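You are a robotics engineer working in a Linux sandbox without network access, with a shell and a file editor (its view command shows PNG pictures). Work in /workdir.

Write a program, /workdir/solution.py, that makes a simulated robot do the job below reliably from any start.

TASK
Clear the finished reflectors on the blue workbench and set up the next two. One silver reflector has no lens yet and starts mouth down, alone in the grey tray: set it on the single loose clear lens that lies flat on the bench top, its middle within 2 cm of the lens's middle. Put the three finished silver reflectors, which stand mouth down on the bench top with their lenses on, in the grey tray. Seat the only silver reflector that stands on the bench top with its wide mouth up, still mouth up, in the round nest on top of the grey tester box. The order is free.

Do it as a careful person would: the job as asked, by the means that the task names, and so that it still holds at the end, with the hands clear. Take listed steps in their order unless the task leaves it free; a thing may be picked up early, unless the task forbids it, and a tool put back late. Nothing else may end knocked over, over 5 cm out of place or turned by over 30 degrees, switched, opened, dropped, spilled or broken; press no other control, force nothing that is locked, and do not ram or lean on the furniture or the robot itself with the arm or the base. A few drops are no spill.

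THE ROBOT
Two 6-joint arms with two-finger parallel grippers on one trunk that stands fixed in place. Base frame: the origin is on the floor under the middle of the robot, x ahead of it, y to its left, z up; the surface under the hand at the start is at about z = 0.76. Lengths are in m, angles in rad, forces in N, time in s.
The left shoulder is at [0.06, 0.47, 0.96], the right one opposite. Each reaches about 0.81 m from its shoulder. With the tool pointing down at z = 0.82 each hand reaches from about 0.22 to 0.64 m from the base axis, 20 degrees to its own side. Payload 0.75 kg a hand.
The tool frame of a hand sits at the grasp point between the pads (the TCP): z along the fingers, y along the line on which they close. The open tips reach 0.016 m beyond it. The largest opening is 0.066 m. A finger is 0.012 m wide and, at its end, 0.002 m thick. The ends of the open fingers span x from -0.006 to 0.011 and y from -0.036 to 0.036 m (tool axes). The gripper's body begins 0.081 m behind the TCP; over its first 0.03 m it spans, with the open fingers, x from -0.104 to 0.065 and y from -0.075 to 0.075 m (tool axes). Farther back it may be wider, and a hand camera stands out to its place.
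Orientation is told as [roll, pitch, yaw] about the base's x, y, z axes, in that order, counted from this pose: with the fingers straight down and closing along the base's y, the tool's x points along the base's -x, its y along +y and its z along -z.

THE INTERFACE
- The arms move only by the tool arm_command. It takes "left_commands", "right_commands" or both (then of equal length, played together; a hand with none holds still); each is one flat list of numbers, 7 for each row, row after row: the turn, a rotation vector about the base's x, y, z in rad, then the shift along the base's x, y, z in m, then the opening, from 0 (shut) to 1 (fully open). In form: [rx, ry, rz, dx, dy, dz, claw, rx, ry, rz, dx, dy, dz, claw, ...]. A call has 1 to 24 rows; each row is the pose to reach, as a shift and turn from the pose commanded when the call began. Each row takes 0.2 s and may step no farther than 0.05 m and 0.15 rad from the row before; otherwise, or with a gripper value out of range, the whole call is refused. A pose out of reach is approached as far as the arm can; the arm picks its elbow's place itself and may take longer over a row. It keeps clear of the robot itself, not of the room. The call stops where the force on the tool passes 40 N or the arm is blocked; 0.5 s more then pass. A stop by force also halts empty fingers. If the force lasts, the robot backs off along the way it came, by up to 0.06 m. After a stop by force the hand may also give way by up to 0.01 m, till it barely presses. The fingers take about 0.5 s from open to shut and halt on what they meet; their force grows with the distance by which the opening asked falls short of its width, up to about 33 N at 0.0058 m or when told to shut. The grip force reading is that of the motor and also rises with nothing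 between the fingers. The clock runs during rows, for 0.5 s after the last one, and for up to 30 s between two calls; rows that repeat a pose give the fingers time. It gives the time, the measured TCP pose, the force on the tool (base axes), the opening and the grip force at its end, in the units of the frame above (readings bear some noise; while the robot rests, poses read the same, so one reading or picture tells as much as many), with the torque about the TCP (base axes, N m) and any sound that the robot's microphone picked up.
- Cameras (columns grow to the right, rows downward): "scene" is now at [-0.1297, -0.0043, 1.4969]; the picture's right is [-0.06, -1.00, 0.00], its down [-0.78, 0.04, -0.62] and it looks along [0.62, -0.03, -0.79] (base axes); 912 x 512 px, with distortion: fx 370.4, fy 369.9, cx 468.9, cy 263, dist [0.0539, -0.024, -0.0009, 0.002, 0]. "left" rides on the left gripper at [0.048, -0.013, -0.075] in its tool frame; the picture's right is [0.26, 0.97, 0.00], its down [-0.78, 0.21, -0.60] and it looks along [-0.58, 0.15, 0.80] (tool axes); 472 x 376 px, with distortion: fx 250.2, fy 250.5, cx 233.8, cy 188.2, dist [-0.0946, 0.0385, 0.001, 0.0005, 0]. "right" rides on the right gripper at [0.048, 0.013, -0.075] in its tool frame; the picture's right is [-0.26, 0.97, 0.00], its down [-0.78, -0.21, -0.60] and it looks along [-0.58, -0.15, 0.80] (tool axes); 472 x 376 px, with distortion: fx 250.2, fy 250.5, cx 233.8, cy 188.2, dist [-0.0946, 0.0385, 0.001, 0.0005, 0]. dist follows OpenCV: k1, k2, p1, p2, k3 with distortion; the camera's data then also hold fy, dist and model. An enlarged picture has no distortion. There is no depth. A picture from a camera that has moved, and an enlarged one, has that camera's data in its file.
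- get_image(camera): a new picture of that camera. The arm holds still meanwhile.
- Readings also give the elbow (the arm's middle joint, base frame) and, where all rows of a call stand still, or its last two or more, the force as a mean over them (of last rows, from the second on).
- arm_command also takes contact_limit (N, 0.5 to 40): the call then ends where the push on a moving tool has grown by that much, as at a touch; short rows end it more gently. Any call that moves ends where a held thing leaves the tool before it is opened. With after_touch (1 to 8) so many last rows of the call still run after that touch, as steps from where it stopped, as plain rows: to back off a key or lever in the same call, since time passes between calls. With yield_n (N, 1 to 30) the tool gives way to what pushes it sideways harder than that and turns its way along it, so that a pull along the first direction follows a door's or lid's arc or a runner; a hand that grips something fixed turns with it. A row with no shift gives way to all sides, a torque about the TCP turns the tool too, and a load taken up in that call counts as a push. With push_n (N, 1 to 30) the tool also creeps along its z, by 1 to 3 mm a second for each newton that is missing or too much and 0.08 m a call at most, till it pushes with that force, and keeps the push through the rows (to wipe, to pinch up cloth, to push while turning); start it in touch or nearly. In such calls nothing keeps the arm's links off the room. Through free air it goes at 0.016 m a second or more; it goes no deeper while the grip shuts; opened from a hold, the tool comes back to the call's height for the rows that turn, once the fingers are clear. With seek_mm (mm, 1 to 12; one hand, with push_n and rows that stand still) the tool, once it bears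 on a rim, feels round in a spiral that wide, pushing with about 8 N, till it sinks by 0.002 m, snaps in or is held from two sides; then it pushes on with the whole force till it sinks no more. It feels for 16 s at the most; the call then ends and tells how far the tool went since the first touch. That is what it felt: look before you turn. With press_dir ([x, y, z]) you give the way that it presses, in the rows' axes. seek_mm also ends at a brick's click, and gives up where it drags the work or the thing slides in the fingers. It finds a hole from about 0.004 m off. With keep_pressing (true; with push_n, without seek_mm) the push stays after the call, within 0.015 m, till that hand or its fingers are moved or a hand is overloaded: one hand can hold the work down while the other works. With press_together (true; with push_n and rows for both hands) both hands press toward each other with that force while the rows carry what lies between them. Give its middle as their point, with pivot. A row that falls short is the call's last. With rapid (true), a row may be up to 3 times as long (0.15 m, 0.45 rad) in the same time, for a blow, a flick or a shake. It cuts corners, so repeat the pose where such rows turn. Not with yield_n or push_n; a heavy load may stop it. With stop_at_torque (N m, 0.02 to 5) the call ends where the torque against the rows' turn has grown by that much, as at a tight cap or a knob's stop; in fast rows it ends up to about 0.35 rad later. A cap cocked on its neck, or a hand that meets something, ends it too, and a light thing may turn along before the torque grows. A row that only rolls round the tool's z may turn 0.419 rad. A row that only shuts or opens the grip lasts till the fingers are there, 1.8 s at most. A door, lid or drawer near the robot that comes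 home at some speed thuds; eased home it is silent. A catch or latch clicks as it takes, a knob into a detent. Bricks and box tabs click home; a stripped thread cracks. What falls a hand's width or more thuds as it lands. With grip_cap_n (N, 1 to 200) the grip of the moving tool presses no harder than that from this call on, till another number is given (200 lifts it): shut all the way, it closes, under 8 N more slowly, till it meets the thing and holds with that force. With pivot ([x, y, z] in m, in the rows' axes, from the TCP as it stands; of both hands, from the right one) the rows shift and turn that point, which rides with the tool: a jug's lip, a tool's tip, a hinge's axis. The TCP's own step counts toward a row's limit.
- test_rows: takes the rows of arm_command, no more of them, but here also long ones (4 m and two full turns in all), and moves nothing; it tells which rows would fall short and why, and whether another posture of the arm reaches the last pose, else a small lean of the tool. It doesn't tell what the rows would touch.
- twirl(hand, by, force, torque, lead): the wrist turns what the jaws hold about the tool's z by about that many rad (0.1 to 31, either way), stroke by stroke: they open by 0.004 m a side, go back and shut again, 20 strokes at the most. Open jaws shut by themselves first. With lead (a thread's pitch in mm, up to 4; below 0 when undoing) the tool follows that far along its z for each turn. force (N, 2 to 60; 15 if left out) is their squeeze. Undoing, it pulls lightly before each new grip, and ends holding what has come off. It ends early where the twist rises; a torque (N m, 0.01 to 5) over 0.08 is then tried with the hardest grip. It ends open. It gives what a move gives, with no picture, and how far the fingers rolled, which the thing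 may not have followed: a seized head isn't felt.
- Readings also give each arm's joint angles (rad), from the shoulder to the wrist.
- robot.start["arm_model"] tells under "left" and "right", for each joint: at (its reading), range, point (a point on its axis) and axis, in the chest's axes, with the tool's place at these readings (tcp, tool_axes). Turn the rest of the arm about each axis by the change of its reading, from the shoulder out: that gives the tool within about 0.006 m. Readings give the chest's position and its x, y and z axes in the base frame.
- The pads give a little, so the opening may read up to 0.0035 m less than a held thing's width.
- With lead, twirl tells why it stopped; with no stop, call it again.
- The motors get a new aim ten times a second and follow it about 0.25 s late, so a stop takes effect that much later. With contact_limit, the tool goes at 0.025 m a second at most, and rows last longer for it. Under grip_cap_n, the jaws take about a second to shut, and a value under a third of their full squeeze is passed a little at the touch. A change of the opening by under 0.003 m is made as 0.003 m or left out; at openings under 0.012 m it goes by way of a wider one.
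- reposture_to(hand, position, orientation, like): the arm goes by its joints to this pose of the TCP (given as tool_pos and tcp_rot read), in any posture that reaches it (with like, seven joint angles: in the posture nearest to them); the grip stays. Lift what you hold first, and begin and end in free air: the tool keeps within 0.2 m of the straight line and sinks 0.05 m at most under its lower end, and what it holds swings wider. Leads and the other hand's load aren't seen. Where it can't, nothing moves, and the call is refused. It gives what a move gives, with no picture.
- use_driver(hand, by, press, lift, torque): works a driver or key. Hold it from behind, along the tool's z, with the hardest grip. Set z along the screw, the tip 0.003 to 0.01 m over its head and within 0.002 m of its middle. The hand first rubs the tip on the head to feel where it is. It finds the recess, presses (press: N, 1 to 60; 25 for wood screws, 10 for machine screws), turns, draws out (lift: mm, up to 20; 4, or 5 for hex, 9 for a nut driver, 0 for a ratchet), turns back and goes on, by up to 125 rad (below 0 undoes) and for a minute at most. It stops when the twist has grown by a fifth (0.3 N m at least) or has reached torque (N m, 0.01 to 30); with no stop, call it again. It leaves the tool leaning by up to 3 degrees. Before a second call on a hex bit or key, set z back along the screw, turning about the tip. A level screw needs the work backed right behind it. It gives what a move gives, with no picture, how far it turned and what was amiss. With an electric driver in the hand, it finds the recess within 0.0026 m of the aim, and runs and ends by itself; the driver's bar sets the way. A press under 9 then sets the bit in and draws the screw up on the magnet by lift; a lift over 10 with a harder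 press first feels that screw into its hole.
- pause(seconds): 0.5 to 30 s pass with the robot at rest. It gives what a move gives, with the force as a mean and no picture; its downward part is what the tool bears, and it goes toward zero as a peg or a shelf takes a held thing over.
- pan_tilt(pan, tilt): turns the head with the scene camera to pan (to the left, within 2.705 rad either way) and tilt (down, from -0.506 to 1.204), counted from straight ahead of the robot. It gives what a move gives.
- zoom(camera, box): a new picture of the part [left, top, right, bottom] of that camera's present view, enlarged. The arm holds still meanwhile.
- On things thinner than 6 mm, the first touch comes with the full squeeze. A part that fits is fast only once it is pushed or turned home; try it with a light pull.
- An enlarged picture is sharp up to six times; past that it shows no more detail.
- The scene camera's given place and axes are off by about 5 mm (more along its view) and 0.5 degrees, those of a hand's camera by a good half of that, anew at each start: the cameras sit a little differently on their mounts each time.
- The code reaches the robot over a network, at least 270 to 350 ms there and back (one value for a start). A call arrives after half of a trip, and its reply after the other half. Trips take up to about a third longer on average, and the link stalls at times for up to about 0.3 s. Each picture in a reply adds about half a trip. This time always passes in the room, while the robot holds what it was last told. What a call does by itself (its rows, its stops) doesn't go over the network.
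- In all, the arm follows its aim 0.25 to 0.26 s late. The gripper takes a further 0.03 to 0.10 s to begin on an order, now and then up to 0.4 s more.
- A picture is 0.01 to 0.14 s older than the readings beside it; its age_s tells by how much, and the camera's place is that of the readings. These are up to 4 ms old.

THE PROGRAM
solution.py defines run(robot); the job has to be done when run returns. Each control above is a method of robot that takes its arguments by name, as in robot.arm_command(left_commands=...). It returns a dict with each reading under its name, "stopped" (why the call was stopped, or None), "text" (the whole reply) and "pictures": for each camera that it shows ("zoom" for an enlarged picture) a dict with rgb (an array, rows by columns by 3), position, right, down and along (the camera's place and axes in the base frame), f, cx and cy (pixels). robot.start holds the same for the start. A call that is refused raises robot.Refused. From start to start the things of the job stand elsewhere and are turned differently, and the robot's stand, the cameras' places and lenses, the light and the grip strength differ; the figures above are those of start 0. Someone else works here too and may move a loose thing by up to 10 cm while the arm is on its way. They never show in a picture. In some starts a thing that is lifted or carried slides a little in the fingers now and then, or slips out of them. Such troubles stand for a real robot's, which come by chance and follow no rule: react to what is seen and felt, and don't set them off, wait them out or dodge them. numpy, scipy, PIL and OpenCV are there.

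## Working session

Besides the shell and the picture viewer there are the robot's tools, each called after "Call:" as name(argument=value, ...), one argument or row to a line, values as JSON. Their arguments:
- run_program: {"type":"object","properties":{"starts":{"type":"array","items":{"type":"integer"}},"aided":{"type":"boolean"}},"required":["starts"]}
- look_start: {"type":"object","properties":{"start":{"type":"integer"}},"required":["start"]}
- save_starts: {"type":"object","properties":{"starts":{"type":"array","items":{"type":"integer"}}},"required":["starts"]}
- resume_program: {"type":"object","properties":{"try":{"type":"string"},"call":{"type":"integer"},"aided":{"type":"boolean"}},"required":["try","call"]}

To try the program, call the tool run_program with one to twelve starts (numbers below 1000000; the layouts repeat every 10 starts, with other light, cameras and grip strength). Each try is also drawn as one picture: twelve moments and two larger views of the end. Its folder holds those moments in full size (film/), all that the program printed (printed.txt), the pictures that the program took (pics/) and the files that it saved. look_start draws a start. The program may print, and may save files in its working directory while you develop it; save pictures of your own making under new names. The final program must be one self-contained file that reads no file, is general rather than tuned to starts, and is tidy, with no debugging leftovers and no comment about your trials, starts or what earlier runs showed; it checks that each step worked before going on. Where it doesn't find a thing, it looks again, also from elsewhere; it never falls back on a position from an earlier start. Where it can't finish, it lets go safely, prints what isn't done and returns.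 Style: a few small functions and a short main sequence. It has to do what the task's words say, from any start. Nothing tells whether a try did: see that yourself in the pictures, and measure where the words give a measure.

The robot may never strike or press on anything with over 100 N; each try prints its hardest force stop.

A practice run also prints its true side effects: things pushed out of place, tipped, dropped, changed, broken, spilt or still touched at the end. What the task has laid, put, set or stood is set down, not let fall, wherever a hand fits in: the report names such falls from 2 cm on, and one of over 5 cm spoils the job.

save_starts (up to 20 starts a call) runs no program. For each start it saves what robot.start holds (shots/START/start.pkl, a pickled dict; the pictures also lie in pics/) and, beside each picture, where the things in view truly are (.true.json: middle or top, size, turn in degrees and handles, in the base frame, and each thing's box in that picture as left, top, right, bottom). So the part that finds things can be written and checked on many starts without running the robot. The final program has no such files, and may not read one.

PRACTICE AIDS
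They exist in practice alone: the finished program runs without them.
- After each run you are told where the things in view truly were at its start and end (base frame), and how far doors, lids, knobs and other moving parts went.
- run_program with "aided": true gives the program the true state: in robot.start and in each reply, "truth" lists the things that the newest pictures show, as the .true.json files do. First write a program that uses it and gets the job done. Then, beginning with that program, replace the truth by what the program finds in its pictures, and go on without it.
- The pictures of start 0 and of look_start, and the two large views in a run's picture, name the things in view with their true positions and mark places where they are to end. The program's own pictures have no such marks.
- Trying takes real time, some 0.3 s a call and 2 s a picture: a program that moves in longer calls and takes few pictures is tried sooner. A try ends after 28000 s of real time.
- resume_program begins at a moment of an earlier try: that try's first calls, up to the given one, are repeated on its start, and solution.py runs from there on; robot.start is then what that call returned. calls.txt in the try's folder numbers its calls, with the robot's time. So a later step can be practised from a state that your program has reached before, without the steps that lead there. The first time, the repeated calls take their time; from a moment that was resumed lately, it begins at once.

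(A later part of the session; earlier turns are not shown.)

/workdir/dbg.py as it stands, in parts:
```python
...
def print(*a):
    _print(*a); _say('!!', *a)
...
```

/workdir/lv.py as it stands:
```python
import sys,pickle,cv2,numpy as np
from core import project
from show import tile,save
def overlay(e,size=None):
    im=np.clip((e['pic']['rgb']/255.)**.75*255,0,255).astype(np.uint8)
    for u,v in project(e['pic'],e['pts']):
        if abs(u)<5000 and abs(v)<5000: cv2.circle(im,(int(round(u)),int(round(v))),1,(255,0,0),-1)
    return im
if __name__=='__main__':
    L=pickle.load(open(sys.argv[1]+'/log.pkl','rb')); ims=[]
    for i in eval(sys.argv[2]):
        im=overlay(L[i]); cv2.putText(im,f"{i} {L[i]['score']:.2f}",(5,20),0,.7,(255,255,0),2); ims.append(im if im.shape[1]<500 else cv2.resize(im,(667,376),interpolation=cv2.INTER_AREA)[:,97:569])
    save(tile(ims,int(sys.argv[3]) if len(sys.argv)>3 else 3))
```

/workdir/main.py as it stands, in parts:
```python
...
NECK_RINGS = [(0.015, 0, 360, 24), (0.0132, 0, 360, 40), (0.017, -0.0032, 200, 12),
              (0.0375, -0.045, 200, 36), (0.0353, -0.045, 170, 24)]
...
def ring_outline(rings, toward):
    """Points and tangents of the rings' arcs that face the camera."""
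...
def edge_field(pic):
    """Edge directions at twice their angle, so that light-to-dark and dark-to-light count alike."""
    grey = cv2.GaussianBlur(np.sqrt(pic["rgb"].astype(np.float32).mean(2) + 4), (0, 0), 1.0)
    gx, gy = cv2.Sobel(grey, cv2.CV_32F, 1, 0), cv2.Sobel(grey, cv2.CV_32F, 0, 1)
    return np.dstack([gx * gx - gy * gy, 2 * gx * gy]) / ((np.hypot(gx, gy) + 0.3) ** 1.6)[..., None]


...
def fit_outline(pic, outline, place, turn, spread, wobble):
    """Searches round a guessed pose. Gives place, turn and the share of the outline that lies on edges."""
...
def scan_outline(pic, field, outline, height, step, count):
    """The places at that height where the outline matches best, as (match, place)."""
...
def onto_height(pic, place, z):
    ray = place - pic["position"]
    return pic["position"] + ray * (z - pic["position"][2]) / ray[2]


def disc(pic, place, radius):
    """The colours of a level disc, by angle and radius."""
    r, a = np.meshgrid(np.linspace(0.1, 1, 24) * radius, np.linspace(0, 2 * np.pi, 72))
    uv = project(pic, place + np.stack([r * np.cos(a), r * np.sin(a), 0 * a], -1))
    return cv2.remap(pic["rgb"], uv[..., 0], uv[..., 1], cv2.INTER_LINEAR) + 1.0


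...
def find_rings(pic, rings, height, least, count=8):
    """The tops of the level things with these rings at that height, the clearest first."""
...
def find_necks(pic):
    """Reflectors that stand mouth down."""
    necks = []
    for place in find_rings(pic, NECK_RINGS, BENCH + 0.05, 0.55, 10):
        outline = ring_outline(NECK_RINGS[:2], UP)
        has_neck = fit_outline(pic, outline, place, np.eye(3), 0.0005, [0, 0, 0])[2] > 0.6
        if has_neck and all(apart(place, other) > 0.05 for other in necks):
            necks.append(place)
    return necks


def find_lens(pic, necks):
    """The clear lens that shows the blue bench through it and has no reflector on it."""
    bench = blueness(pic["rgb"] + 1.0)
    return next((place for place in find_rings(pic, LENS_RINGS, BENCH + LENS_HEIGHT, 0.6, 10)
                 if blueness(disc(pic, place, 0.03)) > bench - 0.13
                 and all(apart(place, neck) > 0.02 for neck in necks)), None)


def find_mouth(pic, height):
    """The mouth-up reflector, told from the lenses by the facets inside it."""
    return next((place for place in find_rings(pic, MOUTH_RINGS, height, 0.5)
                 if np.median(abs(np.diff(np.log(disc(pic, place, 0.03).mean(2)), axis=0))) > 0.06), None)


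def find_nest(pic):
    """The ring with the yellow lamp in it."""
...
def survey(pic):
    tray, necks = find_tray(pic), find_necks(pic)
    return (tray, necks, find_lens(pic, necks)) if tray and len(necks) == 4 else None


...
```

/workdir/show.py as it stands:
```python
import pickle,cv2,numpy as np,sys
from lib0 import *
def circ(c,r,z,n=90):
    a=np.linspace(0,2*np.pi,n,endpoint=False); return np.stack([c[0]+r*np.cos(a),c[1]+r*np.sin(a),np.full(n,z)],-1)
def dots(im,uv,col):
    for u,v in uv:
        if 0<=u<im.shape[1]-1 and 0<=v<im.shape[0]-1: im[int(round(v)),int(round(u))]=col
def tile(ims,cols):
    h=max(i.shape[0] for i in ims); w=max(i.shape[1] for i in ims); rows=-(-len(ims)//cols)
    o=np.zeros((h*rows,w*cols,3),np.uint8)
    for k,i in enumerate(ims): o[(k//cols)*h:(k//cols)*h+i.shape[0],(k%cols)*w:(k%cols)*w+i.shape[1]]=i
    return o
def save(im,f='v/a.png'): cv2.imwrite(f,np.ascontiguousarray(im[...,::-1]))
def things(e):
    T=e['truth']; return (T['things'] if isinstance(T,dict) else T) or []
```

```bash
cd /workdir && cat > t6.py <<'EOF'
import pickle,time,numpy as np, main as M
R=lambda p: None if p is None else np.round(p[:2],3)
for s in range(0,10):
    log=pickle.load(open(f'runs/004_start{s}/log.pkl','rb')); t=time.time()
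    r=M.survey(log['zl']['pic']); t1=time.time()-t
    pic=log['zr']['pic']
    m=M.find_mouth(pic,.807); n=M.find_nest(pic)
    print(s,round(t1,1),R(r[0][0]),len(r[1]),R(r[2]),R(m),R(n))
    if m is None or n is None:
        for p in M.find_rings(pic,M.MOUTH_RINGS,.807,.3): print('   m',R(p),np.median(abs(np.diff(np.log(M.disc(pic,p,0.03).mean(2)),axis=0))))
        for p in M.find_rings(pic,M.NEST_RINGS,.817,.3): print('   n',R(p),M.disc(pic,p-.0112*M.UP,.004).mean((0,1)))
EOF
python t6.py
```

```text
0 4.1 [0.631 0.072] 4 [0.425 0.055] [ 0.417 -0.265] [ 0.603 -0.304]
1 4.1 [0.617 0.076] 4 [0.465 0.093] [ 0.423 -0.239] [ 0.586 -0.295]
2 3.9 [0.619 0.071] 4 [0.339 0.066] [ 0.46  -0.273] [ 0.596 -0.3  ]
3 2.9 [0.625 0.06 ] 4 [0.433 0.055] [ 0.422 -0.245] [ 0.599 -0.316]
4 2.8 [0.621 0.071] 4 [0.442 0.065] [ 0.363 -0.245] [ 0.59  -0.301]
5 3.0 [0.612 0.066] 4 [0.46  0.083] [ 0.38  -0.274] [ 0.584 -0.304]Traceback (most recent call last):
  File "/workdir/t6.py", line 8, in <module>
    print(s,round(t1,1),R(r[0][0]),len(r[1]),R(r[2]),R(m),R(n))
                          ~^^^
TypeError: 'NoneType' object is not subscriptable
```

```bash
cd /workdir && cat > t9.py <<'EOF'
import pickle,time,numpy as np, main as M
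R=lambda p: None if p is None else np.round(p[:2],3)
for s in range(10):
    log=pickle.load(open(f'runs/004_start{s}/log.pkl','rb')); pic=log['zl']['pic']
    out=[]
    for m,guess in M.scan_outline(pic,M.edge_field(pic),M.ring_outline(M.NECK_RINGS,-pic['along']),.81,.003,10):
        o=M.ring_outline(M.NECK_RINGS,pic['position']-guess)
        p,_,sh=M.fit_outline(pic,o,guess,np.eye(3),.002,[.005,.005,0]); p=M.onto_height(pic,p,.81)
        sh2=M.fit_outline(pic,M.ring_outline(M.NECK_RINGS[:2],M.UP),p,np.eye(3),.0005,[0,0,0])[2]
        out.append('(%.2f,%.2f %.2f|%.2f %.2f)'%(p[0],p[1],m,sh,sh2))
    print(s,' '.join(out) if s==6 else ' '.join(o[o.index(' ')+1:-1]+';' for o in out))
EOF
python t9.py
```

```text
0 1.80|0.98 0.96; 1.69|1.00 1.00; 1.22|0.92 0.98; 0.89|0.85 0.96; 0.85|0.71 0.50; 0.83|0.65 0.43; 0.56|0.48 0.03; 0.41|0.46 0.48; 0.39|0.48 0.59; 0.37|0.34 0.29;
1 1.70|0.98 0.97; 1.59|0.98 0.99; 1.14|0.88 0.98; 0.95|0.90 0.97; 0.87|0.72 0.51; 0.81|0.60 0.42; 0.67|0.64 0.41; 0.45|0.48 0.49; 0.44|0.48 0.51; 0.42|0.42 0.31;
2 1.81|0.97 0.97; 1.52|0.97 0.99; 1.14|0.88 0.95; 0.85|0.91 0.95; 0.84|0.72 0.52; 0.81|0.59 0.42; 0.44|0.47 0.05; 0.43|0.47 0.47; 0.42|0.34 0.29; 0.40|0.54 0.51;
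3 1.54|1.00 1.00; 1.51|0.97 0.96; 1.10|0.89 0.98; 0.90|0.89 0.96; 0.87|0.70 0.48; 0.77|0.64 0.40; 0.50|0.48 0.03; 0.42|0.44 0.46; 0.35|0.35 0.60; 0.33|0.52 0.59;
4 1.65|0.97 0.96; 1.49|0.99 0.99; 1.12|0.90 0.98; 0.90|0.87 0.95; 0.85|0.71 0.51; 0.77|0.60 0.39; 0.52|0.49 0.04; 0.42|0.48 0.50; 0.39|0.52 0.65; 0.37|0.34 0.27;
5 1.76|0.96 0.97; 1.56|0.98 1.00; 1.02|0.86 0.94; 0.84|0.86 0.94; 0.77|0.70 0.49; 0.74|0.59 0.29; 0.62|0.62 0.39; 0.41|0.44 0.47; 0.37|0.50 0.49; 0.35|0.46 0.61;
6 (0.38,0.16 1.80|0.97 0.96) (0.34,0.26 1.54|0.97 1.00) (0.44,0.25 1.11|0.87 0.92) (0.57,0.06 0.97|0.91 0.98) (0.67,-0.16 0.89|0.70 0.50) (0.58,-0.15 0.85|0.63 0.42) (0.44,0.05 0.53|0.51 0.13) (0.26,0.34 0.46|0.56 0.71) (0.27,0.38 0.38|0.38 0.27) (0.43,-0.21 0.37|0.44 0.58)
7 1.83|0.98 0.97; 1.67|0.99 1.00; 1.08|0.89 0.99; 0.88|0.88 0.98; 0.85|0.71 0.49; 0.80|0.60 0.43; 0.62|0.61 0.05; 0.42|0.47 0.50; 0.41|0.35 0.29; 0.38|0.49 0.64;
8 1.66|0.91 0.96; 1.48|0.94 1.00; 0.96|0.80 0.93; 0.92|0.90 0.97; 0.84|0.72 0.51; 0.80|0.60 0.42; 0.57|0.53 0.11; 0.44|0.54 0.67; 0.42|0.47 0.48; 0.41|0.43 0.32;
9 1.83|0.98 0.96; 1.65|1.00 1.00; 1.20|0.90 0.94; 0.99|0.89 0.99; 0.89|0.71 0.50; 0.82|0.62 0.42; 0.53|0.47 0.03; 0.46|0.54 0.68; 0.42|0.46 0.49; 0.41|0.54 0.63;
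```

```bash
cd /workdir && sed -i 's/0.0005, \[0, 0, 0\])\[2\] > 0.6/0.0005, [0, 0, 0])[2] > 0.8/' main.py && python t6.py && cat main.py dbg.py > solution.py
```

```text
0 3.0 [0.631 0.072] 4 [0.425 0.055] [ 0.417 -0.265] [ 0.603 -0.304]
1 4.6 [0.617 0.076] 4 [0.465 0.093] [ 0.423 -0.239] [ 0.586 -0.295]
2 4.2 [0.619 0.071] 4 [0.339 0.066] [ 0.46  -0.273] [ 0.596 -0.3  ]
3 4.3 [0.625 0.06 ] 4 [0.433 0.055] [ 0.422 -0.245] [ 0.599 -0.316]
4 4.2 [0.621 0.071] 4 [0.442 0.065] [ 0.363 -0.245] [ 0.59  -0.301]
5 4.0 [0.612 0.066] 4 [0.46  0.083] [ 0.38  -0.274] [ 0.584 -0.304]
6 4.5 [0.608 0.062] 4 [0.438 0.052] [ 0.441 -0.227] [ 0.581 -0.311]
7 4.3 [0.607 0.062] 4 [0.455 0.078] [ 0.443 -0.273] [ 0.58  -0.311]
8 4.1 [0.623 0.062] 4 [0.462 0.06 ] [ 0.475 -0.228] [ 0.596 -0.31 ]
9 4.2 [0.617 0.066] 4 [0.386 0.061] [ 0.317 -0.269] [ 0.585 -0.307]
```

Call:
run_program(
  starts=[0],
)

```text
start 0: the program ran to its end; ended at 613 s after 494 calls; force stops 0; side effects: bare is still touched; picture: runs/007_start0/film.png
truly, at the start (base frame, m): reflector middle [0.578, 0.067, 0.787], turned -61.0 degrees; unbagged clear lens middle [0.415, 0.052, 0.761], turned -88.0 degrees; finished reflector middle [0.385, 0.165, 0.786], turned -90.0 degrees; grey work tray top [0.62, 0.07, 0.764], turned -88.0 degrees; finished reflector middle [0.45, 0.255, 0.786], turned -50.0 degrees; finished reflector middle [0.345, 0.265, 0.786], turned -10.0 degrees; reflector middle [0.407, -0.267, 0.783], turned -97.0 degrees; tester nest top [0.59, -0.305, 0.805], turned -90.0 degrees; clear lens middle [0.385, 0.165, 0.761], turned -90.0 degrees; clear lens middle [0.345, 0.265, 0.761], turned -10.0 degrees; clear lens middle [0.45, 0.255, 0.761], turned -50.0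 degrees; right flap of the packing carton middle [0.566, 0.36, 0.905], turned to 30.0 degrees (shut -90.0, open 120.0); front flap of the packing carton middle [0.397, 0.448, 0.899], turned to 35.0 degrees (shut -90.0, open 120.0); bagged clear lens middle [0.391, -0.095, 0.774], turned -5.0 degrees; bagged clear lens middle [0.388, -0.096, 0.772], turned -22.0 degrees; bagged clear lens middle [0.386, -0.093, 0.769], turned -39.0 degrees
truly, at the end (base frame, m): reflector middle [0.415, 0.046, 0.787], turned -74.0 degrees; unbagged clear lens middle [0.414, 0.053, 0.761], turned -88.0 degrees; finished reflector middle [0.385, 0.165, 0.786], turned -90.0 degrees; grey work tray top [0.62, 0.07, 0.764], turned -88.0 degrees; finished reflector middle [0.45, 0.255, 0.786], turned -50.0 degrees; finished reflector middle [0.345, 0.265, 0.786], turned -10.0 degrees; reflector middle [0.407, -0.267, 0.783], turned -97.0 degrees; tester nest top [0.59, -0.305, 0.805], turned -90.0 degrees; lens bag middle [0.404, -0.084, 0.77]; bagged clear lens middle [0.391, -0.095, 0.774], turned -5.0 degrees; bagged clear lens middle [0.386, -0.093, 0.769], turned -39.0 degrees; clear lens middle [0.385, 0.165, 0.761], turned -90.0 degrees; bagged clear lens middle [0.388, -0.096, 0.772], turned -22.0 degrees; bagged clear lens middle [0.381, -0.092, 0.764], turned -73.0 degrees; bagged clear lens middle [0.383, -0.095, 0.767], turned -56.0 degrees; bagged clear lens middle [0.379, -0.093, 0.762], turned -90.0 degrees
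truly, parts that move: right flap of the packing carton turns from -90 (shut) to 120 (open) degrees: 30 at the start, 30 to 30 on the way, 30 at the end; front flap of the packing carton turns from -90 (shut) to 120 (open) degrees: 35 at the start, 35 to 35 on the way, 35 at the end; count button slides from 0 (shut) to 3 (open) mm: -0 at the start, -0 to -0 on the way, -0 at the end; power switch turns from -12 (shut) to 12 (open) degrees: -12 at the start, -12 to -12 on the way, -12 at the end; test button slides from 0 (shut) to 3 (open) mm: -0 at the start, -0 to -0 on the way, -0 at the end
Trying again: the place is out of reach.
Not done: Sets the bare reflector on the lens and the finished ones in the tray. (the left arm was stopped: stopped in row 2 (left hand): the force on the tool changed by as much as was asked; the commanded pose now lies on the row's line, as far along as the tool got)
Trying again: the fingers are empty.
Trying again: the fingers are empty.
Trying again: the fingers are empty.
Trying again: the fingers are empty.
Trying again: the fingers are empty.
Not done: Seats the mouth-up reflector in the tester's nest. (too many tries)
```

```bash
cd /workdir && cat runs/007_start0/dbg.txt | cut -c1-220 | head -120
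```

```text
   fit#0 share 0.94 d -5.5 -1.7 3.9 axis [16.4  0.3]
   fit#1 share 0.93 d -6.6 -1.6 2.1 axis [32.7 -0.2]
   fit#2 share 0.94 d -6.7 -1.6 0.0 axis [44.9  0.1]
calibrate 4.1 -1.7 -5.3
   fit#3 share 0.94 d 1.9 0.6 -0.1 axis [16.3 -0.5]
   fit#4 share 0.93 d 1.8 0.6 0.4 axis [32.5  0.3]
   fit#5 share 0.97 d 1.7 0.6 0.9 axis [44.8  0.2]
calibrate -1.8 0.6 0.7
picture scene#0 call 17
survey tray 631.1 71.8 yaw 1.8 necks ['394.8 168.7', '354.6 269.1', '460.6 259.2', '591.5 70.2'] lens 425.4 55.3
   fit#6 share 0.80 d -12.2 -6.2 7.2 axis [-0.9  1.4]
inspect at 591.5 70.2 810.0 offset -12.2 -6.2 7.2
   fit#7 share 0.64 d -0.4 1.5 -0.2 axis [-1.   1.6]
   fit#8 share 0.59 d -0.1 0.7 -0.1 axis [-1.   1.7]
creep call 32 at 580.8 60.3 831.2 err -0.8 0.6 -1.1 w 13.1 f [-12.6, 10.1, 3.8]
creep call 35 at 585.5 56.0 822.9 err -0.0 0.6 -0.2 w 13.1 f [-22.2, 18.3, 2.4]
jaws call 36 at 586.0 56.0 822.5 w 3.5 f [-24.3, 17.9, 2.1]
creep call 41 at 586.9 53.7 840.6 err -0.9 2.3 -4.1 w 3.5 f [11.4, -9.6, -5.3]
   fit#9 share 0.49 d 1.7 -3.6 1.2 axis [0.6 1.8]
check_hold edge -1.4 0.9 -9.2 axis [0.8 1.6] w 3.5
creep call 44 at 587.6 53.3 860.7 err -0.8 0.2 1.1 w 3.5 f [-1.8, 3.0, -9.1]
   fit#10 share 0.42 d -0.3 0.4 -1.2 axis [-3.   1.1]
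check_hold edge -1.3 1.0 -9.2 axis [-1.4  0.8] w 3.5
picture scene#1 call 52
creep call 53 at 415.6 40.9 861.1 err 1.0 0.3 1.1 w 3.5 f [-10.9, 15.1, 0.8]
!! Trying again: the place is out of reach.
   TEXT call 54 ["stopped in row 2 (left hand): the force on the tool changed by as much as was asked; the commanded pose now lies on the row's line, as far along as the tool got"]
!! Not done: Sets the bare reflector on the lens and the finished ones in the tray. (the left arm was stopped: stopped in row 2 (left hand): the force on the tool changed by as much as was asked; the commanded pose now l
picture scene#2 call 55
picture scene#3 call 56
find_mouth 0.852 381.5 -248.0 852.0
   fit#11 share 1.00 d -13.6 -3.0 -1.4 axis [0.8 0.5]
inspect at 602.7 -304.3 817.0 offset -13.6 -3.0 -1.4
picture scene#4 call 62
find_mouth 0.807 417.1 -265.0 807.0
   TEXT call 63 ['right hand out of reach, approached as far as the arm can: row 8 (row 8: joint 6 at its end (1 is at the shoulder); short by 0.027 m and 0.087 rad)']
   TEXT call 64 ['right hand out of reach, approached as far as the arm can: row 1 (row 1: joint 6 at its end (1 is at the shoulder); short by 0.015 m and 0.052 rad)']
   TEXT call 65 ['right hand out of reach, approached as far as the arm can: row 1 (row 1: joint 6 at its end (1 is at the shoulder); short by 0.028 m and 0.105 rad)']
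   TEXT call 66 ['right hand out of reach, approached as far as the arm can: row 1 (row 1: joint 6 at its end (1 is at the shoulder); short by 0.024 m and 0.087 rad)']
   TEXT call 67 ['right hand out of reach, approached as far as the arm can: row 1 (row 1: joint 6 at its end (1 is at the shoulder); short by 0.023 m and 0.105 rad)']
   TEXT call 68 ['right hand out of reach, approached as far as the arm can: row 1 (row 1: joint 6 at its end (1 is at the shoulder); short by 0.019 m and 0.017 rad)']
   TEXT call 69 ['right hand out of reach, approached as far as the arm can: row 1 (row 1: joint 6 at its end (1 is at the shoulder); short by 0.019 m and 0.035 rad)']
   TEXT call 70 ['right hand out of reach, approached as far as the arm can: row 1 (row 1: joint 6 at its end (1 is at the shoulder); short by 0.021 m and 0.017 rad)']
   TEXT call 71 ['right hand out of reach, approached as far as the arm can: row 1 (row 1: joint 6 at its end (1 is at the shoulder); short by 0.019 m and 0.017 rad)']
   TEXT call 72 ['right hand out of reach, approached as far as the arm can: row 1 (row 1: joint 6 at its end (1 is at the shoulder); short by 0.025 m and 0.035 rad)']
   fit#12 share 0.91 d 0.6 -1.5 0.4 axis [ 0.7 -0. ]
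inspect at 417.1 -265.0 807.0 offset -13.0 -4.6 -1.0
   TEXT call 74 ['right hand out of reach, approached as far as the arm can: row 1 (row 1: joint 6 at its end (1 is at the shoulder); short by 0.013 m and 0.017 rad)']
   TEXT call 75 ['right hand out of reach, approached as far as the arm can: row 1 (row 1: joint 6 at its end (1 is at the shoulder); short by 0.019 m and 0.035 rad)']
   TEXT call 76 ['right hand out of reach, approached as far as the arm can: row 1 (row 1: joint 6 at its end (1 is at the shoulder); short by 0.017 m and 0.035 rad)']
   TEXT call 77 ['right hand out of reach, approached as far as the arm can: row 1 (row 1: joint 6 at its end (1 is at the shoulder); short by 0.017 m and 0.035 rad)']
   TEXT call 78 ['right hand out of reach, approached as far as the arm can: row 1 (row 1: joint 6 at its end (1 is at the shoulder); short by 0.026 m and 0.035 rad)']
   fit#13 share 0.90 d 0.8 -0.1 0.7 axis [ 1.  -0.2]
   TEXT call 80 ['right hand out of reach, approached as far as the arm can: row 1 (row 1: joint 6 at its end (1 is at the shoulder); short by 0.017 m and 0.035 rad)']
   TEXT call 81 ['right hand out of reach, approached as far as the arm can: row 1 (row 1: joint 6 at its end (1 is at the shoulder); short by 0.019 m and 0.035 rad)']
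   TEXT call 82 ['right hand out of reach, approached as far as the arm can: row 1 (row 1: joint 6 at its end (1 is at the shoulder); short by 0.02 m and 0.035 rad)']
   TEXT call 83 ['right hand out of reach, approached as far as the arm can: row 1 (row 1: joint 6 at its end (1 is at the shoulder); short by 0.019 m and 0.035 rad)']
   TEXT call 84 ['right hand out of reach, approached as far as the arm can: row 1 (row 1: joint 6 at its end (1 is at the shoulder); short by 0.019 m and 0.035 rad)']
   fit#14 share 0.91 d 0.8 -0.1 0.2 axis [0.9 0.1]
   TEXT call 86 ['right hand out of reach, approached as far as the arm can: row 1 (row 1: joint 6 at its end (1 is at the shoulder); short by 0.005 m and 0.105 rad)']
   TEXT call 87 ['right hand out of reach, approached as far as the arm can: row 1 (row 1: joint 6 at its end (1 is at the shoulder); short by 0.009 m and 0.105 rad)']
   TEXT call 88 ['right hand out of reach, approached as far as the arm can: row 1 (row 1: joint 6 at its end (1 is at the shoulder); short by 0.014 m and 0.105 rad)']
   TEXT call 89 ['right hand out of reach, approached as far as the arm can: row 1 (row 1: joint 6 at its end (1 is at the shoulder); short by 0.018 m and 0.105 rad)']
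   TEXT call 90 ['right hand out of reach, approached as far as the arm can: row 1 (row 1: joint 6 at its end (1 is at the shoulder); short by 0.022 m and 0.105 rad)']
   TEXT call 91 ['right hand out of reach, approached as far as the arm can: row 1 (row 1: joint 6 at its end (1 is at the shoulder); short by 0.027 m and 0.105 rad)']
   TEXT call 92 ['right hand out of reach, approached as far as the arm can: row 1 (row 1: joint 6 at its end (1 is at the shoulder); short by 0.027 m and 0.105 rad)']
   TEXT call 93 ['right hand out of reach, approached as far as the arm can: row 1 (row 1: joint 6 at its end (1 is at the shoulder); short by 0.015 m and 0.052 rad)']
   TEXT call 94 ['right hand out of reach, approached as far as the arm can: row 1 (row 1: joint 6 at its end (1 is at the shoulder); short by 0.018 m and 0.052 rad)']
   TEXT call 95 ['right hand out of reach, approached as far as the arm can: row 1 (row 1: joint 6 at its end (1 is at the shoulder); short by 0.018 m and 0.052 rad)']
   TEXT call 96 ['right hand out of reach, approached as far as the arm can: row 1 (row 1: joint 6 at its end (1 is at the shoulder); short by 0.02 m and 0.052 rad)']
   TEXT call 97 ['right hand out of reach, approached as far as the arm can: row 1 (row 1: joint 6 at its end (1 is at the shoulder); short by 0.02 m and 0.052 rad)']
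   TEXT call 98 ['right hand out of reach, approached as far as the arm can: row 1 (row 1: joint 6 at its end (1 is at the shoulder); short by 0.022 m and 0.052 rad)']
   TEXT call 99 ['right hand out of reach, approached as far as the arm can: row 1 (row 1: joint 6 at its end (1 is at the shoulder); short by 0.023 m and 0.052 rad)']
   TEXT call 100 ['right hand out of reach, approached as far as the arm can: row 1 (row 1: joint 6 at its end (1 is at the shoulder); short by 0.025 m and 0.052 rad)']
   TEXT call 101 ['right hand out of reach, approached as far as the arm can: row 1 (row 1: joint 6 at its end (1 is at the shoulder); short by 0.023 m and 0.052 rad)']
   TEXT call 102 ['right hand out of reach, approached as far as the arm can: row 1 (row 1: joint 6 at its end (1 is at the shoulder); short by 0.022 m and 0.052 rad)']
creep call 102 at 376.0 -258.7 867.3 err -7.1 8.0 -45.8 w 22.1 f [1.8, 3.7, 7.6]
   TEXT call 103 ['right hand out of reach, approached as far as the arm can: row 1 (row 1: joint 6 at its end (1 is at the shoulder); short by 0.005 m and 0.105 rad)']
   TEXT call 104 ['right hand out of reach, approached as far as the arm can: row 1 (row 1: joint 6 at its end (1 is at the shoulder); short by 0.009 m and 0.105 rad)']
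   TEXT call 105 ['right hand out of reach, approached as far as the arm can: row 1 (row 1: joint 6 at its end (1 is at the shoulder); short by 0.014 m and 0.105 rad)']
   TEXT call 106 ['right hand out of reach, approached as far as the arm can: row 1 (row 1: joint 6 at its end (1 is at the shoulder); short by 0.018 m and 0.105 rad)']
   TEXT call 107 ['right hand out of reach, approached as far as the arm can: row 1 (row 1: joint 6 at its end (1 is at the shoulder); short by 0.022 m and 0.105 rad)']
   TEXT call 108 ['right hand out of reach, approached as far as the arm can: row 1 (row 1: joint 6 at its end (1 is at the shoulder); short by 0.026 m and 0.105 rad)']
   TEXT call 109 ['right hand out of reach, approached as far as the arm can: row 1 (row 1: joint 6 at its end (1 is at the shoulder); short by 0.014 m and 0.052 rad)']
   TEXT call 110 ['right hand out of reach, approached as far as the arm can: row 1 (row 1: joint 6 at its end (1 is at the shoulder); short by 0.017 m and 0.052 rad)']
   TEXT call 111 ['right hand out of reach, approached as far as the arm can: row 1 (row 1: joint 6 at its end (1 is at the shoulder); short by 0.017 m and 0.052 rad)']
   TEXT call 112 ['right hand out of reach, approached as far as the arm can: row 1 (row 1: joint 6 at its end (1 is at the shoulder); short by 0.019 m and 0.052 rad)']
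   TEXT call 113 ['right hand out of reach, approached as far as the arm can: row 1 (row 1: joint 6 at its end (1 is at the shoulder); short by 0.02 m and 0.052 rad)']
   TEXT call 114 ['right hand out of reach, approached as far as the arm can: row 1 (row 1: joint 6 at its end (1 is at the shoulder); short by 0.022 m and 0.052 rad)']
   TEXT call 115 ['right hand out of reach, approached as far as the arm can: row 1 (row 1: joint 6 at its end (1 is at the shoulder); short by 0.022 m and 0.052 rad)']
   TEXT call 116 ['right hand out of reach, approached as far as the arm can: row 1 (row 1: joint 6 at its end (1 is at the shoulder); short by 0.021 m and 0.052 rad)']
   TEXT call 117 ['right hand out of reach, approached as far as the arm can: row 1 (row 1: joint 6 at its end (1 is at the shoulder); short by 0.021 m and 0.052 rad)']
creep call 117 at 383.9 -262.5 846.3 err -8.8 7.7 -42.3 w 22.1 f [2.2, 3.3, 6.7]
jaws call 118 at 384.2 -262.6 845.2 w 0.0 f [0.7, 1.3, 5.8]
   TEXT call 119 ['right hand out of reach, approached as far as the arm can: row 1 (row 1: joint 6 at its end (1 is at the shoulder); short by 0.004 m and 0.122 rad)']
   TEXT call 120 ['right hand out of reach, approached as far as the arm can: row 1 (row 1: joint 6 at its end (1 is at the shoulder); short by 0.008 m and 0.122 rad)']
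   TEXT call 121 ['right hand out of reach, approached as far as the arm can: row 1 (row 1: joint 6 at its end (1 is at the shoulder); short by 0.013 m and 0.122 rad)']
   TEXT call 122 ['right hand out of reach, approached as far as the arm can: row 1 (row 1: joint 6 at its end (1 is at the shoulder); short by 0.013 m and 0.122 rad)']
   TEXT call 123 ['right hand out of reach, approached as far as the arm can: row 1 (row 1: joint 6 at its end (1 is at the shoulder); short by 0.013 m and 0.122 rad)']
creep call 123 at 384.3 -266.0 845.5 err -0.1 3.4 13.7 w 0.0 f [-2.6, -2.6, -0.9]
!! Trying again: the fingers are empty.
jaws call 124 at 384.0 -267.0 845.5 w 22.1 f [-6.2, -7.5, -1.1]
   TEXT call 125 ['right hand out of reach, approached as far as the arm can: row 1 (row 1: joint 6 at its end (1 is at the shoulder); short by 0.006 m and 0.122 rad)']
   TEXT call 126 ['right hand out of reach, approached as far as the arm can: row 1 (row 1: joint 6 at its end (1 is at the shoulder); short by 0.011 m and 0.122 rad)']
   TEXT call 127 ['right hand out of reach, approached as far as the arm can: row 1 (row 1: joint 6 at its end (1 is at the shoulder); short by 0.017 m and 0.122 rad)']
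   TEXT call 128 ['right hand out of reach, approached as far as the arm can: row 1 (row 1: joint 6 at its end (1 is at the shoulder); short by 0.022 m and 0.105 rad)']
   TEXT call 129 ['right hand out of reach, approached as far as the arm can: row 1 (row 1: joint 6 at its end (1 is at the shoulder); short by 0.013 m and 0.052 rad)']
   TEXT call 130 ['right hand out of reach, approached as far as the arm can: row 1 (row 1: joint 6 at its end (1 is at the shoulder); short by 0.013 m and 0.052 rad)']
   TEXT call 131 ['right hand out of reach, approached as far as the arm can: row 1 (row 1: joint 6 at its end (1 is at the shoulder); short by 0.027 m and 0.105 rad)']
creep call 131 at 383.8 -269.3 851.2 err -9.7 8.8 22.9 w 22.1 f [4.6, 2.7, -6.1]
   TEXT call 132 ['right hand out of reach, approached as far as the arm can: row 1 (row 1: joint 6 at its end (1 is at the shoulder); short by 0.017 m and 0.052 rad)']
   TEXT call 133 ['right hand out of reach, approached as far as the arm can: row 1 (row 1: joint 6 at its end (1 is at the shoulder); short by 0.014 m and 0.052 rad)']
   TEXT call 134 ['right hand out of reach, approached as far as the arm can: row 1 (row 1: joint 6 at its end (1 is at the shoulder); short by 0.012 m and 0.052 rad)']
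   TEXT call 135 ['right hand out of reach, approached as far as the arm can: row 1 (row 1: joint 6 at its end (1 is at the shoulder); short by 0.026 m and 0.105 rad)']
   TEXT call 136 ['right hand out of reach, approached as far as the arm can: row 1 (row 1: joint 6 at its end (1 is at the shoulder); short by 0.023 m and 0.105 rad)']
   TEXT call 137 ['right hand out of reach, approached as far as the arm can: row 2 (row 2: joint 6 at its end (1 is at the shoulder); short by 0.029 m and 0.035 rad)']
   TEXT call 138 ['right hand out of reach, approached as far as the arm can: row 1 (row 1: joint 6 at its end (1 is at the shoulder); short by 0.01 m and 0.017 rad)']
   TEXT call 139 ['right hand out of reach, approached as far as the arm can: row 1 (row 1: joint 6 at its end (1 is at the shoulder); short by 0.011 m and 0.017 rad)']
   TEXT call 140 ['right hand out of reach, approached as far as the arm can: row 1 (row 1: joint 6 at its end (1 is at the shoulder); short by 0.02 m and 0.035 rad)']
   TEXT call 141 ['right hand out of reach, approached as far as the arm can: row 1 (row 1: joint 6 at its end (1 is at the shoulder); short by 0.013 m and 0.035 rad)']
```

View /workdir/runs/007_start0/film.png

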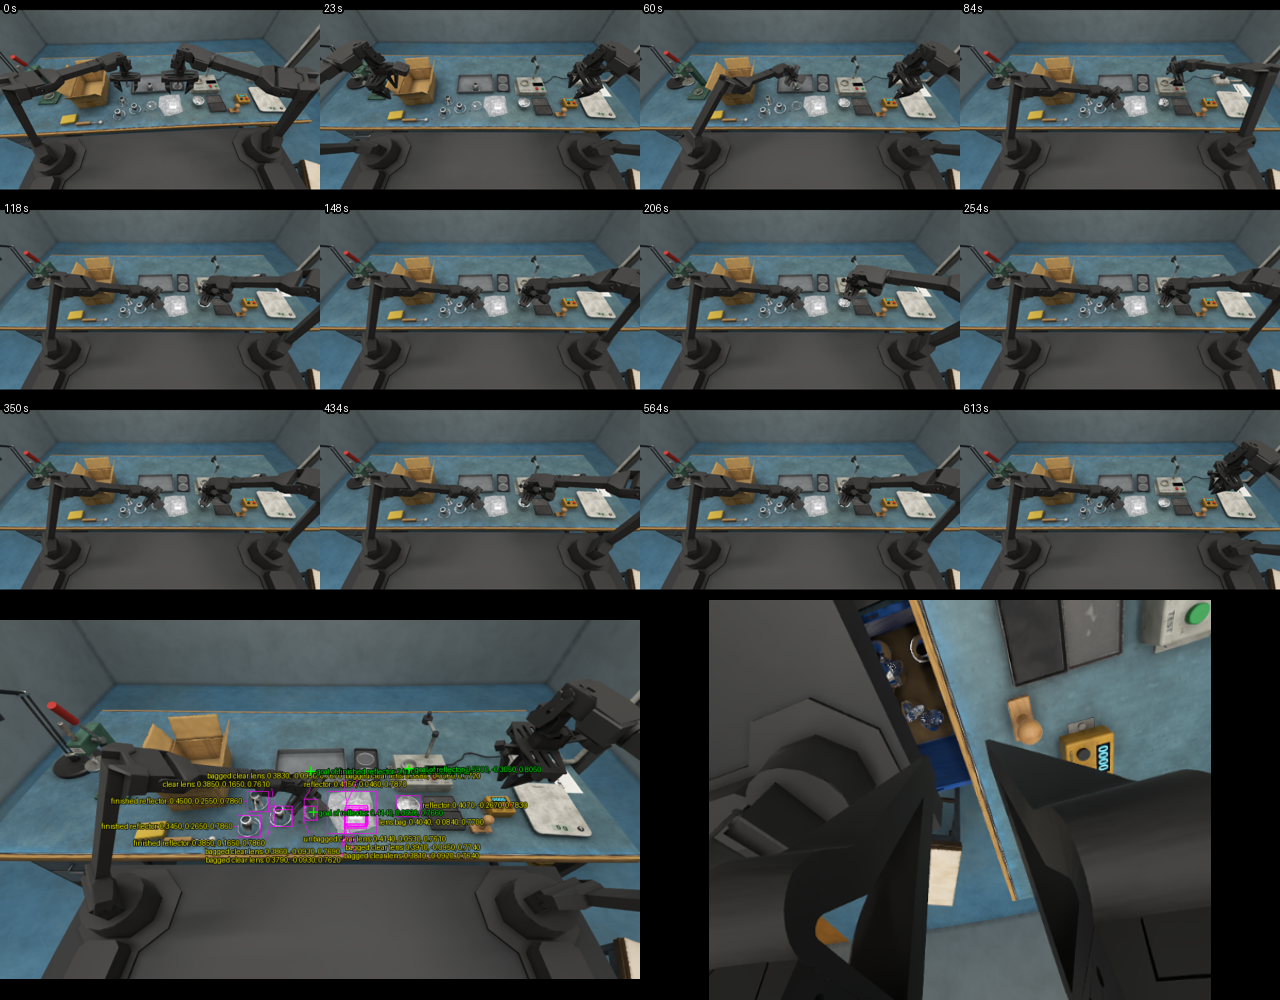

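```bash
cd /workdir && python - <<'EOF'
import pickle,numpy as np,cv2,main as M
from show import tile,save
st=pickle.load(open('shots/0/start.pkl','rb'))
for s in('left','right'):
    m=st['arm_model'][s]
    print(s,{k:(v if k!='joints' else None) for k,v in m.items()} if isinstance(m,dict) else m)
    for j in m['joints']: print('  ',j)
SC,ST=pickle.load(open('runs/007_start0/scenes.pkl','rb'))
for r in ST:
    if r[0] in (24,26,35,41,44,47,50,53,54,58,60,63,72): print(r[0],r[1],r[2],np.round(r[3],3),r[6])
necks=M.find_necks(SC[0]); print(M.find_lens(SC[1],necks[:3]))
save(tile([SC[1]['rgb'],SC[3]['rgb']],1))
EOF
grep -n "" runs/007_start0/calls.txt | sed -n 18,56p | cut -c1-160
```

```text
left {'at': [0.75468, 0.33493, 0.0, 1.45089, 0.00192, 1.36991, 0.75328], 'range': [[-3.05433, 3.05433], [-1.81514, 1.22173], [0.0, 0.0], [0.03491, 3.10669], [-3.05433, 3.05433], [-1.8326, 2.19911], [-3.05433, 3.05433]], 'point': [[0.06, 0.47, -0.0481], [0.06, 0.47, 0.0], [0.06, 0.47, 0.0], [0.1728, 0.3639, 0.2638], [0.3151, 0.2301, 0.2211], [0.3863, 0.1631, 0.1998], [0.3851, 0.164, 0.0951]], 'axis': [[0.0, 0.0, -1.0], [0.6851, 0.7285, 0.0], [0.0, 0.0, 0.0], [0.6851, 0.7285, 0.0], [-0.7117, 0.6693, 0.2133], [0.6848, 0.7287, -0.0018], [0.0115, -0.0083, 0.9999]], 'slides': [False, False, False, False, False, False, False], 'tcp': [0.3841, 0.1648, 0.0001], 'tool_axes': [[-0.9999, 0.0003, 0.0107], [0.0004, 1.0, 0.0083], [-0.0107, 0.0083, -0.9999]]}
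18:18 32.2 s arm_command
19:19 33.9 s arm_command
20:20 34.3 s zoom
21:21 35.9 s arm_command
22:22 37.0 s arm_command
23:23 37.4 s zoom
24:24 38.9 s arm_command
25:25 40.0 s arm_command
26:26 41.0 s arm_command
27:27 42.2 s arm_command
28:28 43.3 s arm_command
29:29 43.8 s zoom
30:30 45.3 s arm_command
31:31 46.3 s arm_command
32:32 47.4 s arm_command
33:33 48.5 s arm_command
34:34 49.5 s arm_command
35:35 50.6 s arm_command
36:36 52.6 s arm_command
37:37 53.7 s arm_command
38:38 54.7 s arm_command
39:39 55.9 s arm_command
40:40 57.0 s arm_command
41:41 58.1 s arm_command
42:42 58.5 s zoom
43:43 60.1 s arm_command
44:44 61.1 s arm_command
45:45 62.6 s arm_command
46:46 64.3 s arm_command
47:47 65.4 s arm_command
48:48 66.6 s arm_command
49:49 67.7 s arm_command
50:50 68.8 s arm_command
51:51 69.1 s zoom
52:52 69.8 s zoom
53:53 72.3 s arm_command
54:54 75.5 s arm_command
55:55 75.9 s zoom
56:56 77.5 s zoomTraceback (most recent call last):
  File "<stdin>", line 7, in <module>
KeyError: 'joints'
```

View /workdir/v/a.png

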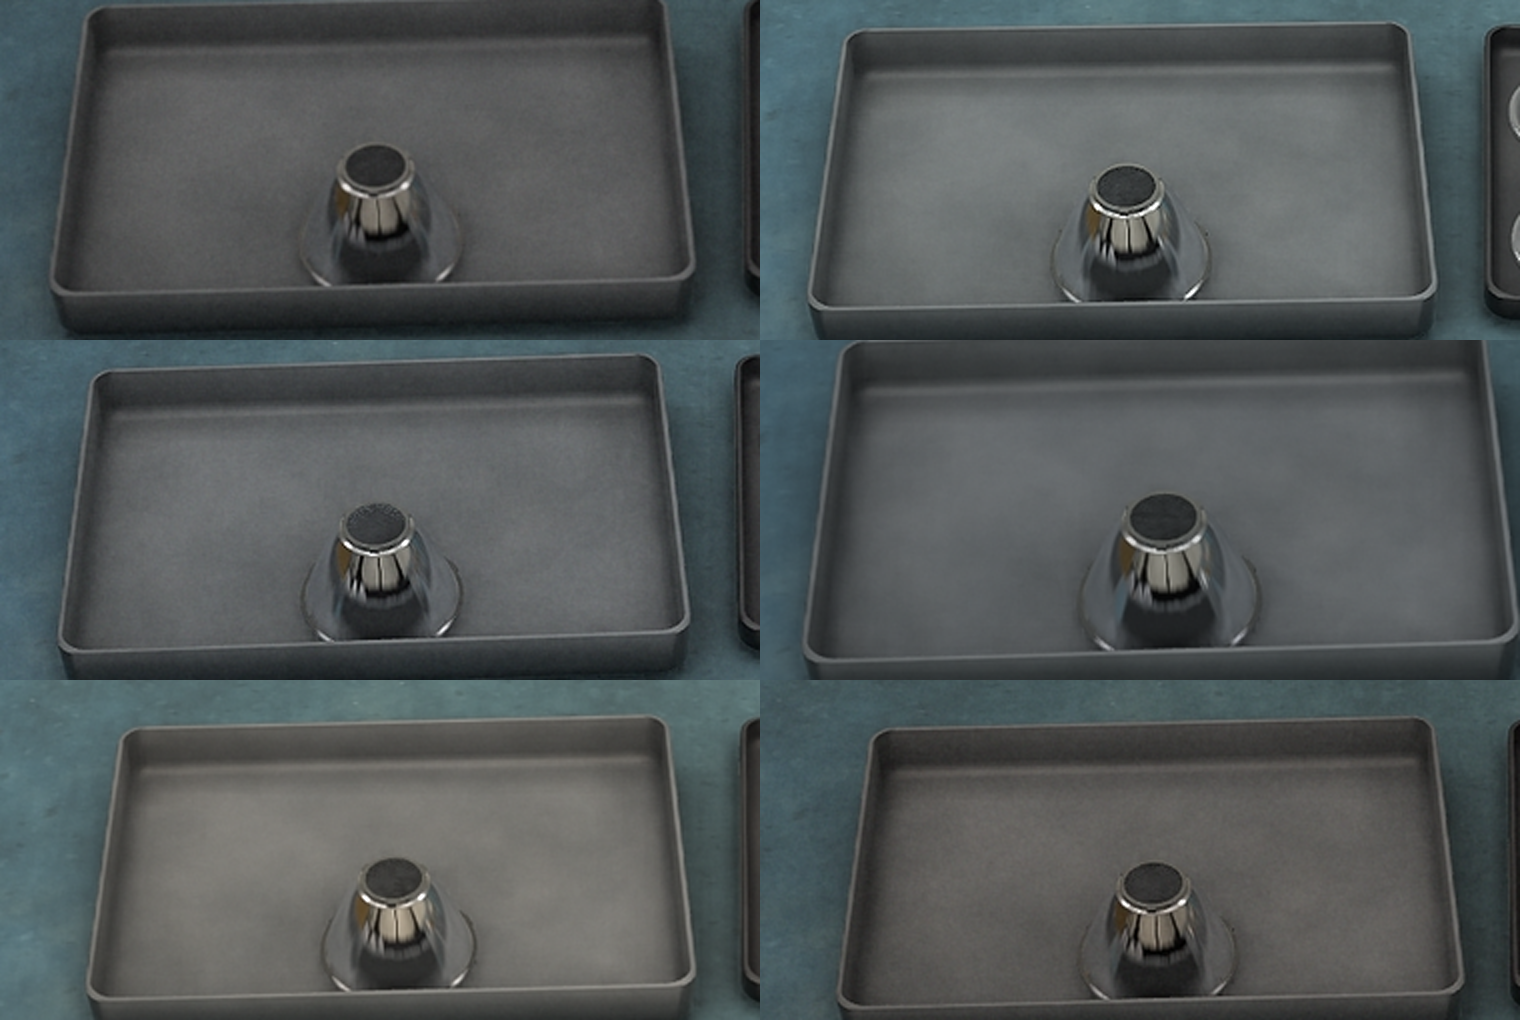

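```bash
cd /workdir && python - <<'EOF'
import pickle,numpy as np,cv2,main as M
from show import tile,save
st=pickle.load(open('shots/0/start.pkl','rb'))
print(st['arm_model']['right']['range'])
SC,ST=pickle.load(open('runs/007_start0/scenes.pkl','rb'))
for r in ST:
    if r[0] in (19,28,35,41,44,45,46,50,53,54,58,60,63,72): print(r[0],r[1],r[2],np.round(r[3],3),r[6])
necks=M.find_necks(SC[0]); print(M.find_lens(SC[1],necks[:3]))
save(tile([SC[1]['rgb'],SC[3]['rgb']],1))
EOF
```

```text
[[-3.05433, 3.05433], [-1.81514, 1.22173], [0.0, 0.0], [0.03491, 3.10669], [-3.05433, 3.05433], [-1.8326, 2.19911], [-3.05433, 3.05433]]
19 left 33.9 [0.57 0.08 0.88] [0.654, 0.764, 0.0, 1.093, -0.009, 0.733, -1.562]
28 left 43.3 [0.575 0.064 0.831] [0.667, 0.878, 0.0, 1.049, 0.0, 0.654, -1.539]
35 left 50.6 [0.586 0.056 0.823] [0.667, 0.941, 0.0, 0.963, 0.0, 0.667, -1.552]
41 left 58.1 [0.587 0.054 0.841] [0.668, 0.922, 0.0, 0.941, 0.002, 0.702, -1.546]
44 left 61.1 [0.588 0.053 0.861] [0.672, 0.902, 0.0, 0.904, -0.016, 0.763, -1.536]
45 left 62.6 [0.504 0.048 0.875] [0.759, 0.642, 0.0, 1.356, 0.005, 0.543, -1.564]
46 left 64.3 [0.417 0.041 0.868] [0.88, 0.487, 0.0, 1.665, -0.017, 0.382, -1.557]
50 left 68.8 [0.417 0.041 0.862] [0.883, 0.499, 0.0, 1.665, -0.047, 0.37, -1.52]
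53 left 72.3 [0.416 0.041 0.861] [0.883, 0.503, 0.0, 1.662, -0.031, 0.382, -1.541]
54 left 75.5 [0.42  0.037 0.82 ] [0.883, 0.595, 0.0, 1.667, -0.054, 0.267, -1.524]
58 right 83.7 [ 0.566 -0.32   0.877] [0.284, 0.445, 0.0, 1.635, 0.016, 0.63, 1.541]
60 right 86.1 [ 0.52  -0.334  0.965] [0.284, 0.204, 0.0, 1.677, 0.014, 0.873, 1.552]
63 right 93.2 [ 0.324 -0.255  0.984] [0.887, -0.059, 0.0, 1.939, -0.374, 1.251, 3.053]
72 right 103.4 [ 0.343 -0.246  0.96 ] [0.853, 0.019, 0.0, 1.929, -0.372, 1.162, 3.053]
[ 0.60616981 -0.14691839  0.763     ]
```

View /workdir/v/a.png

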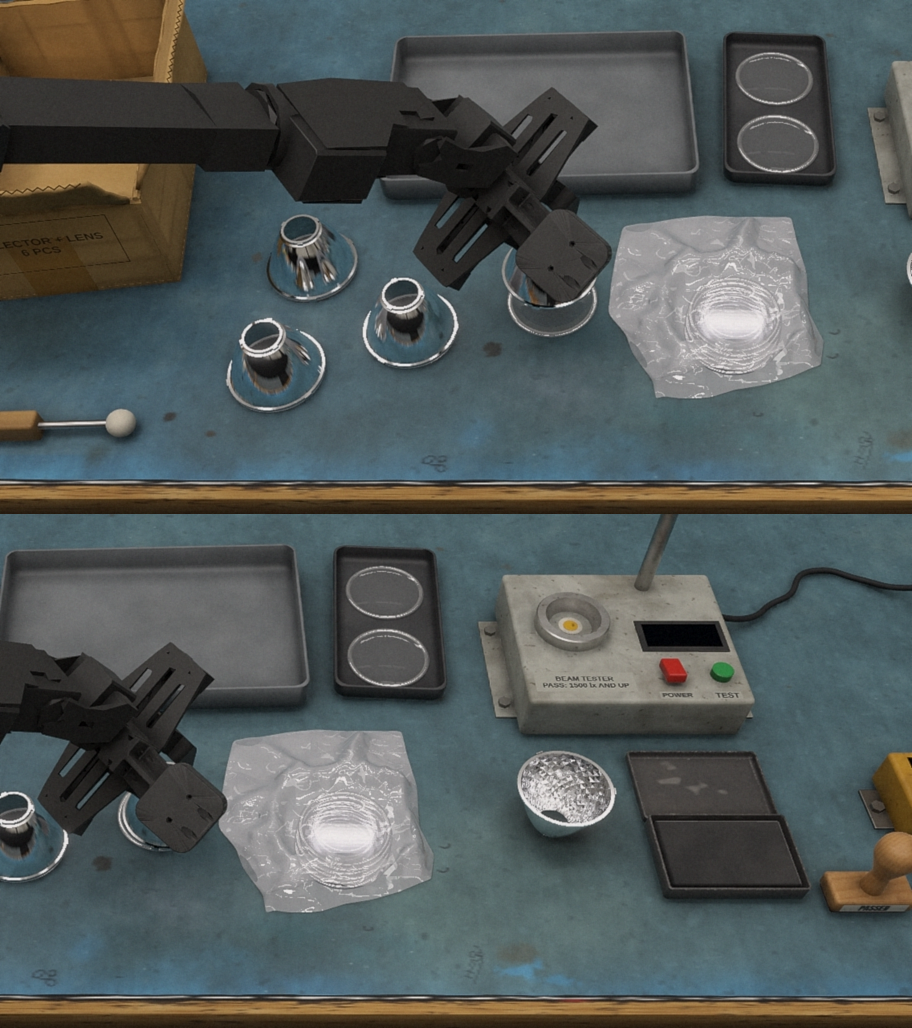

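```bash
cd /workdir && python lv.py runs/007_start0 "[6,7,8,9,10,11]" 3
```

```text
(no output)
```

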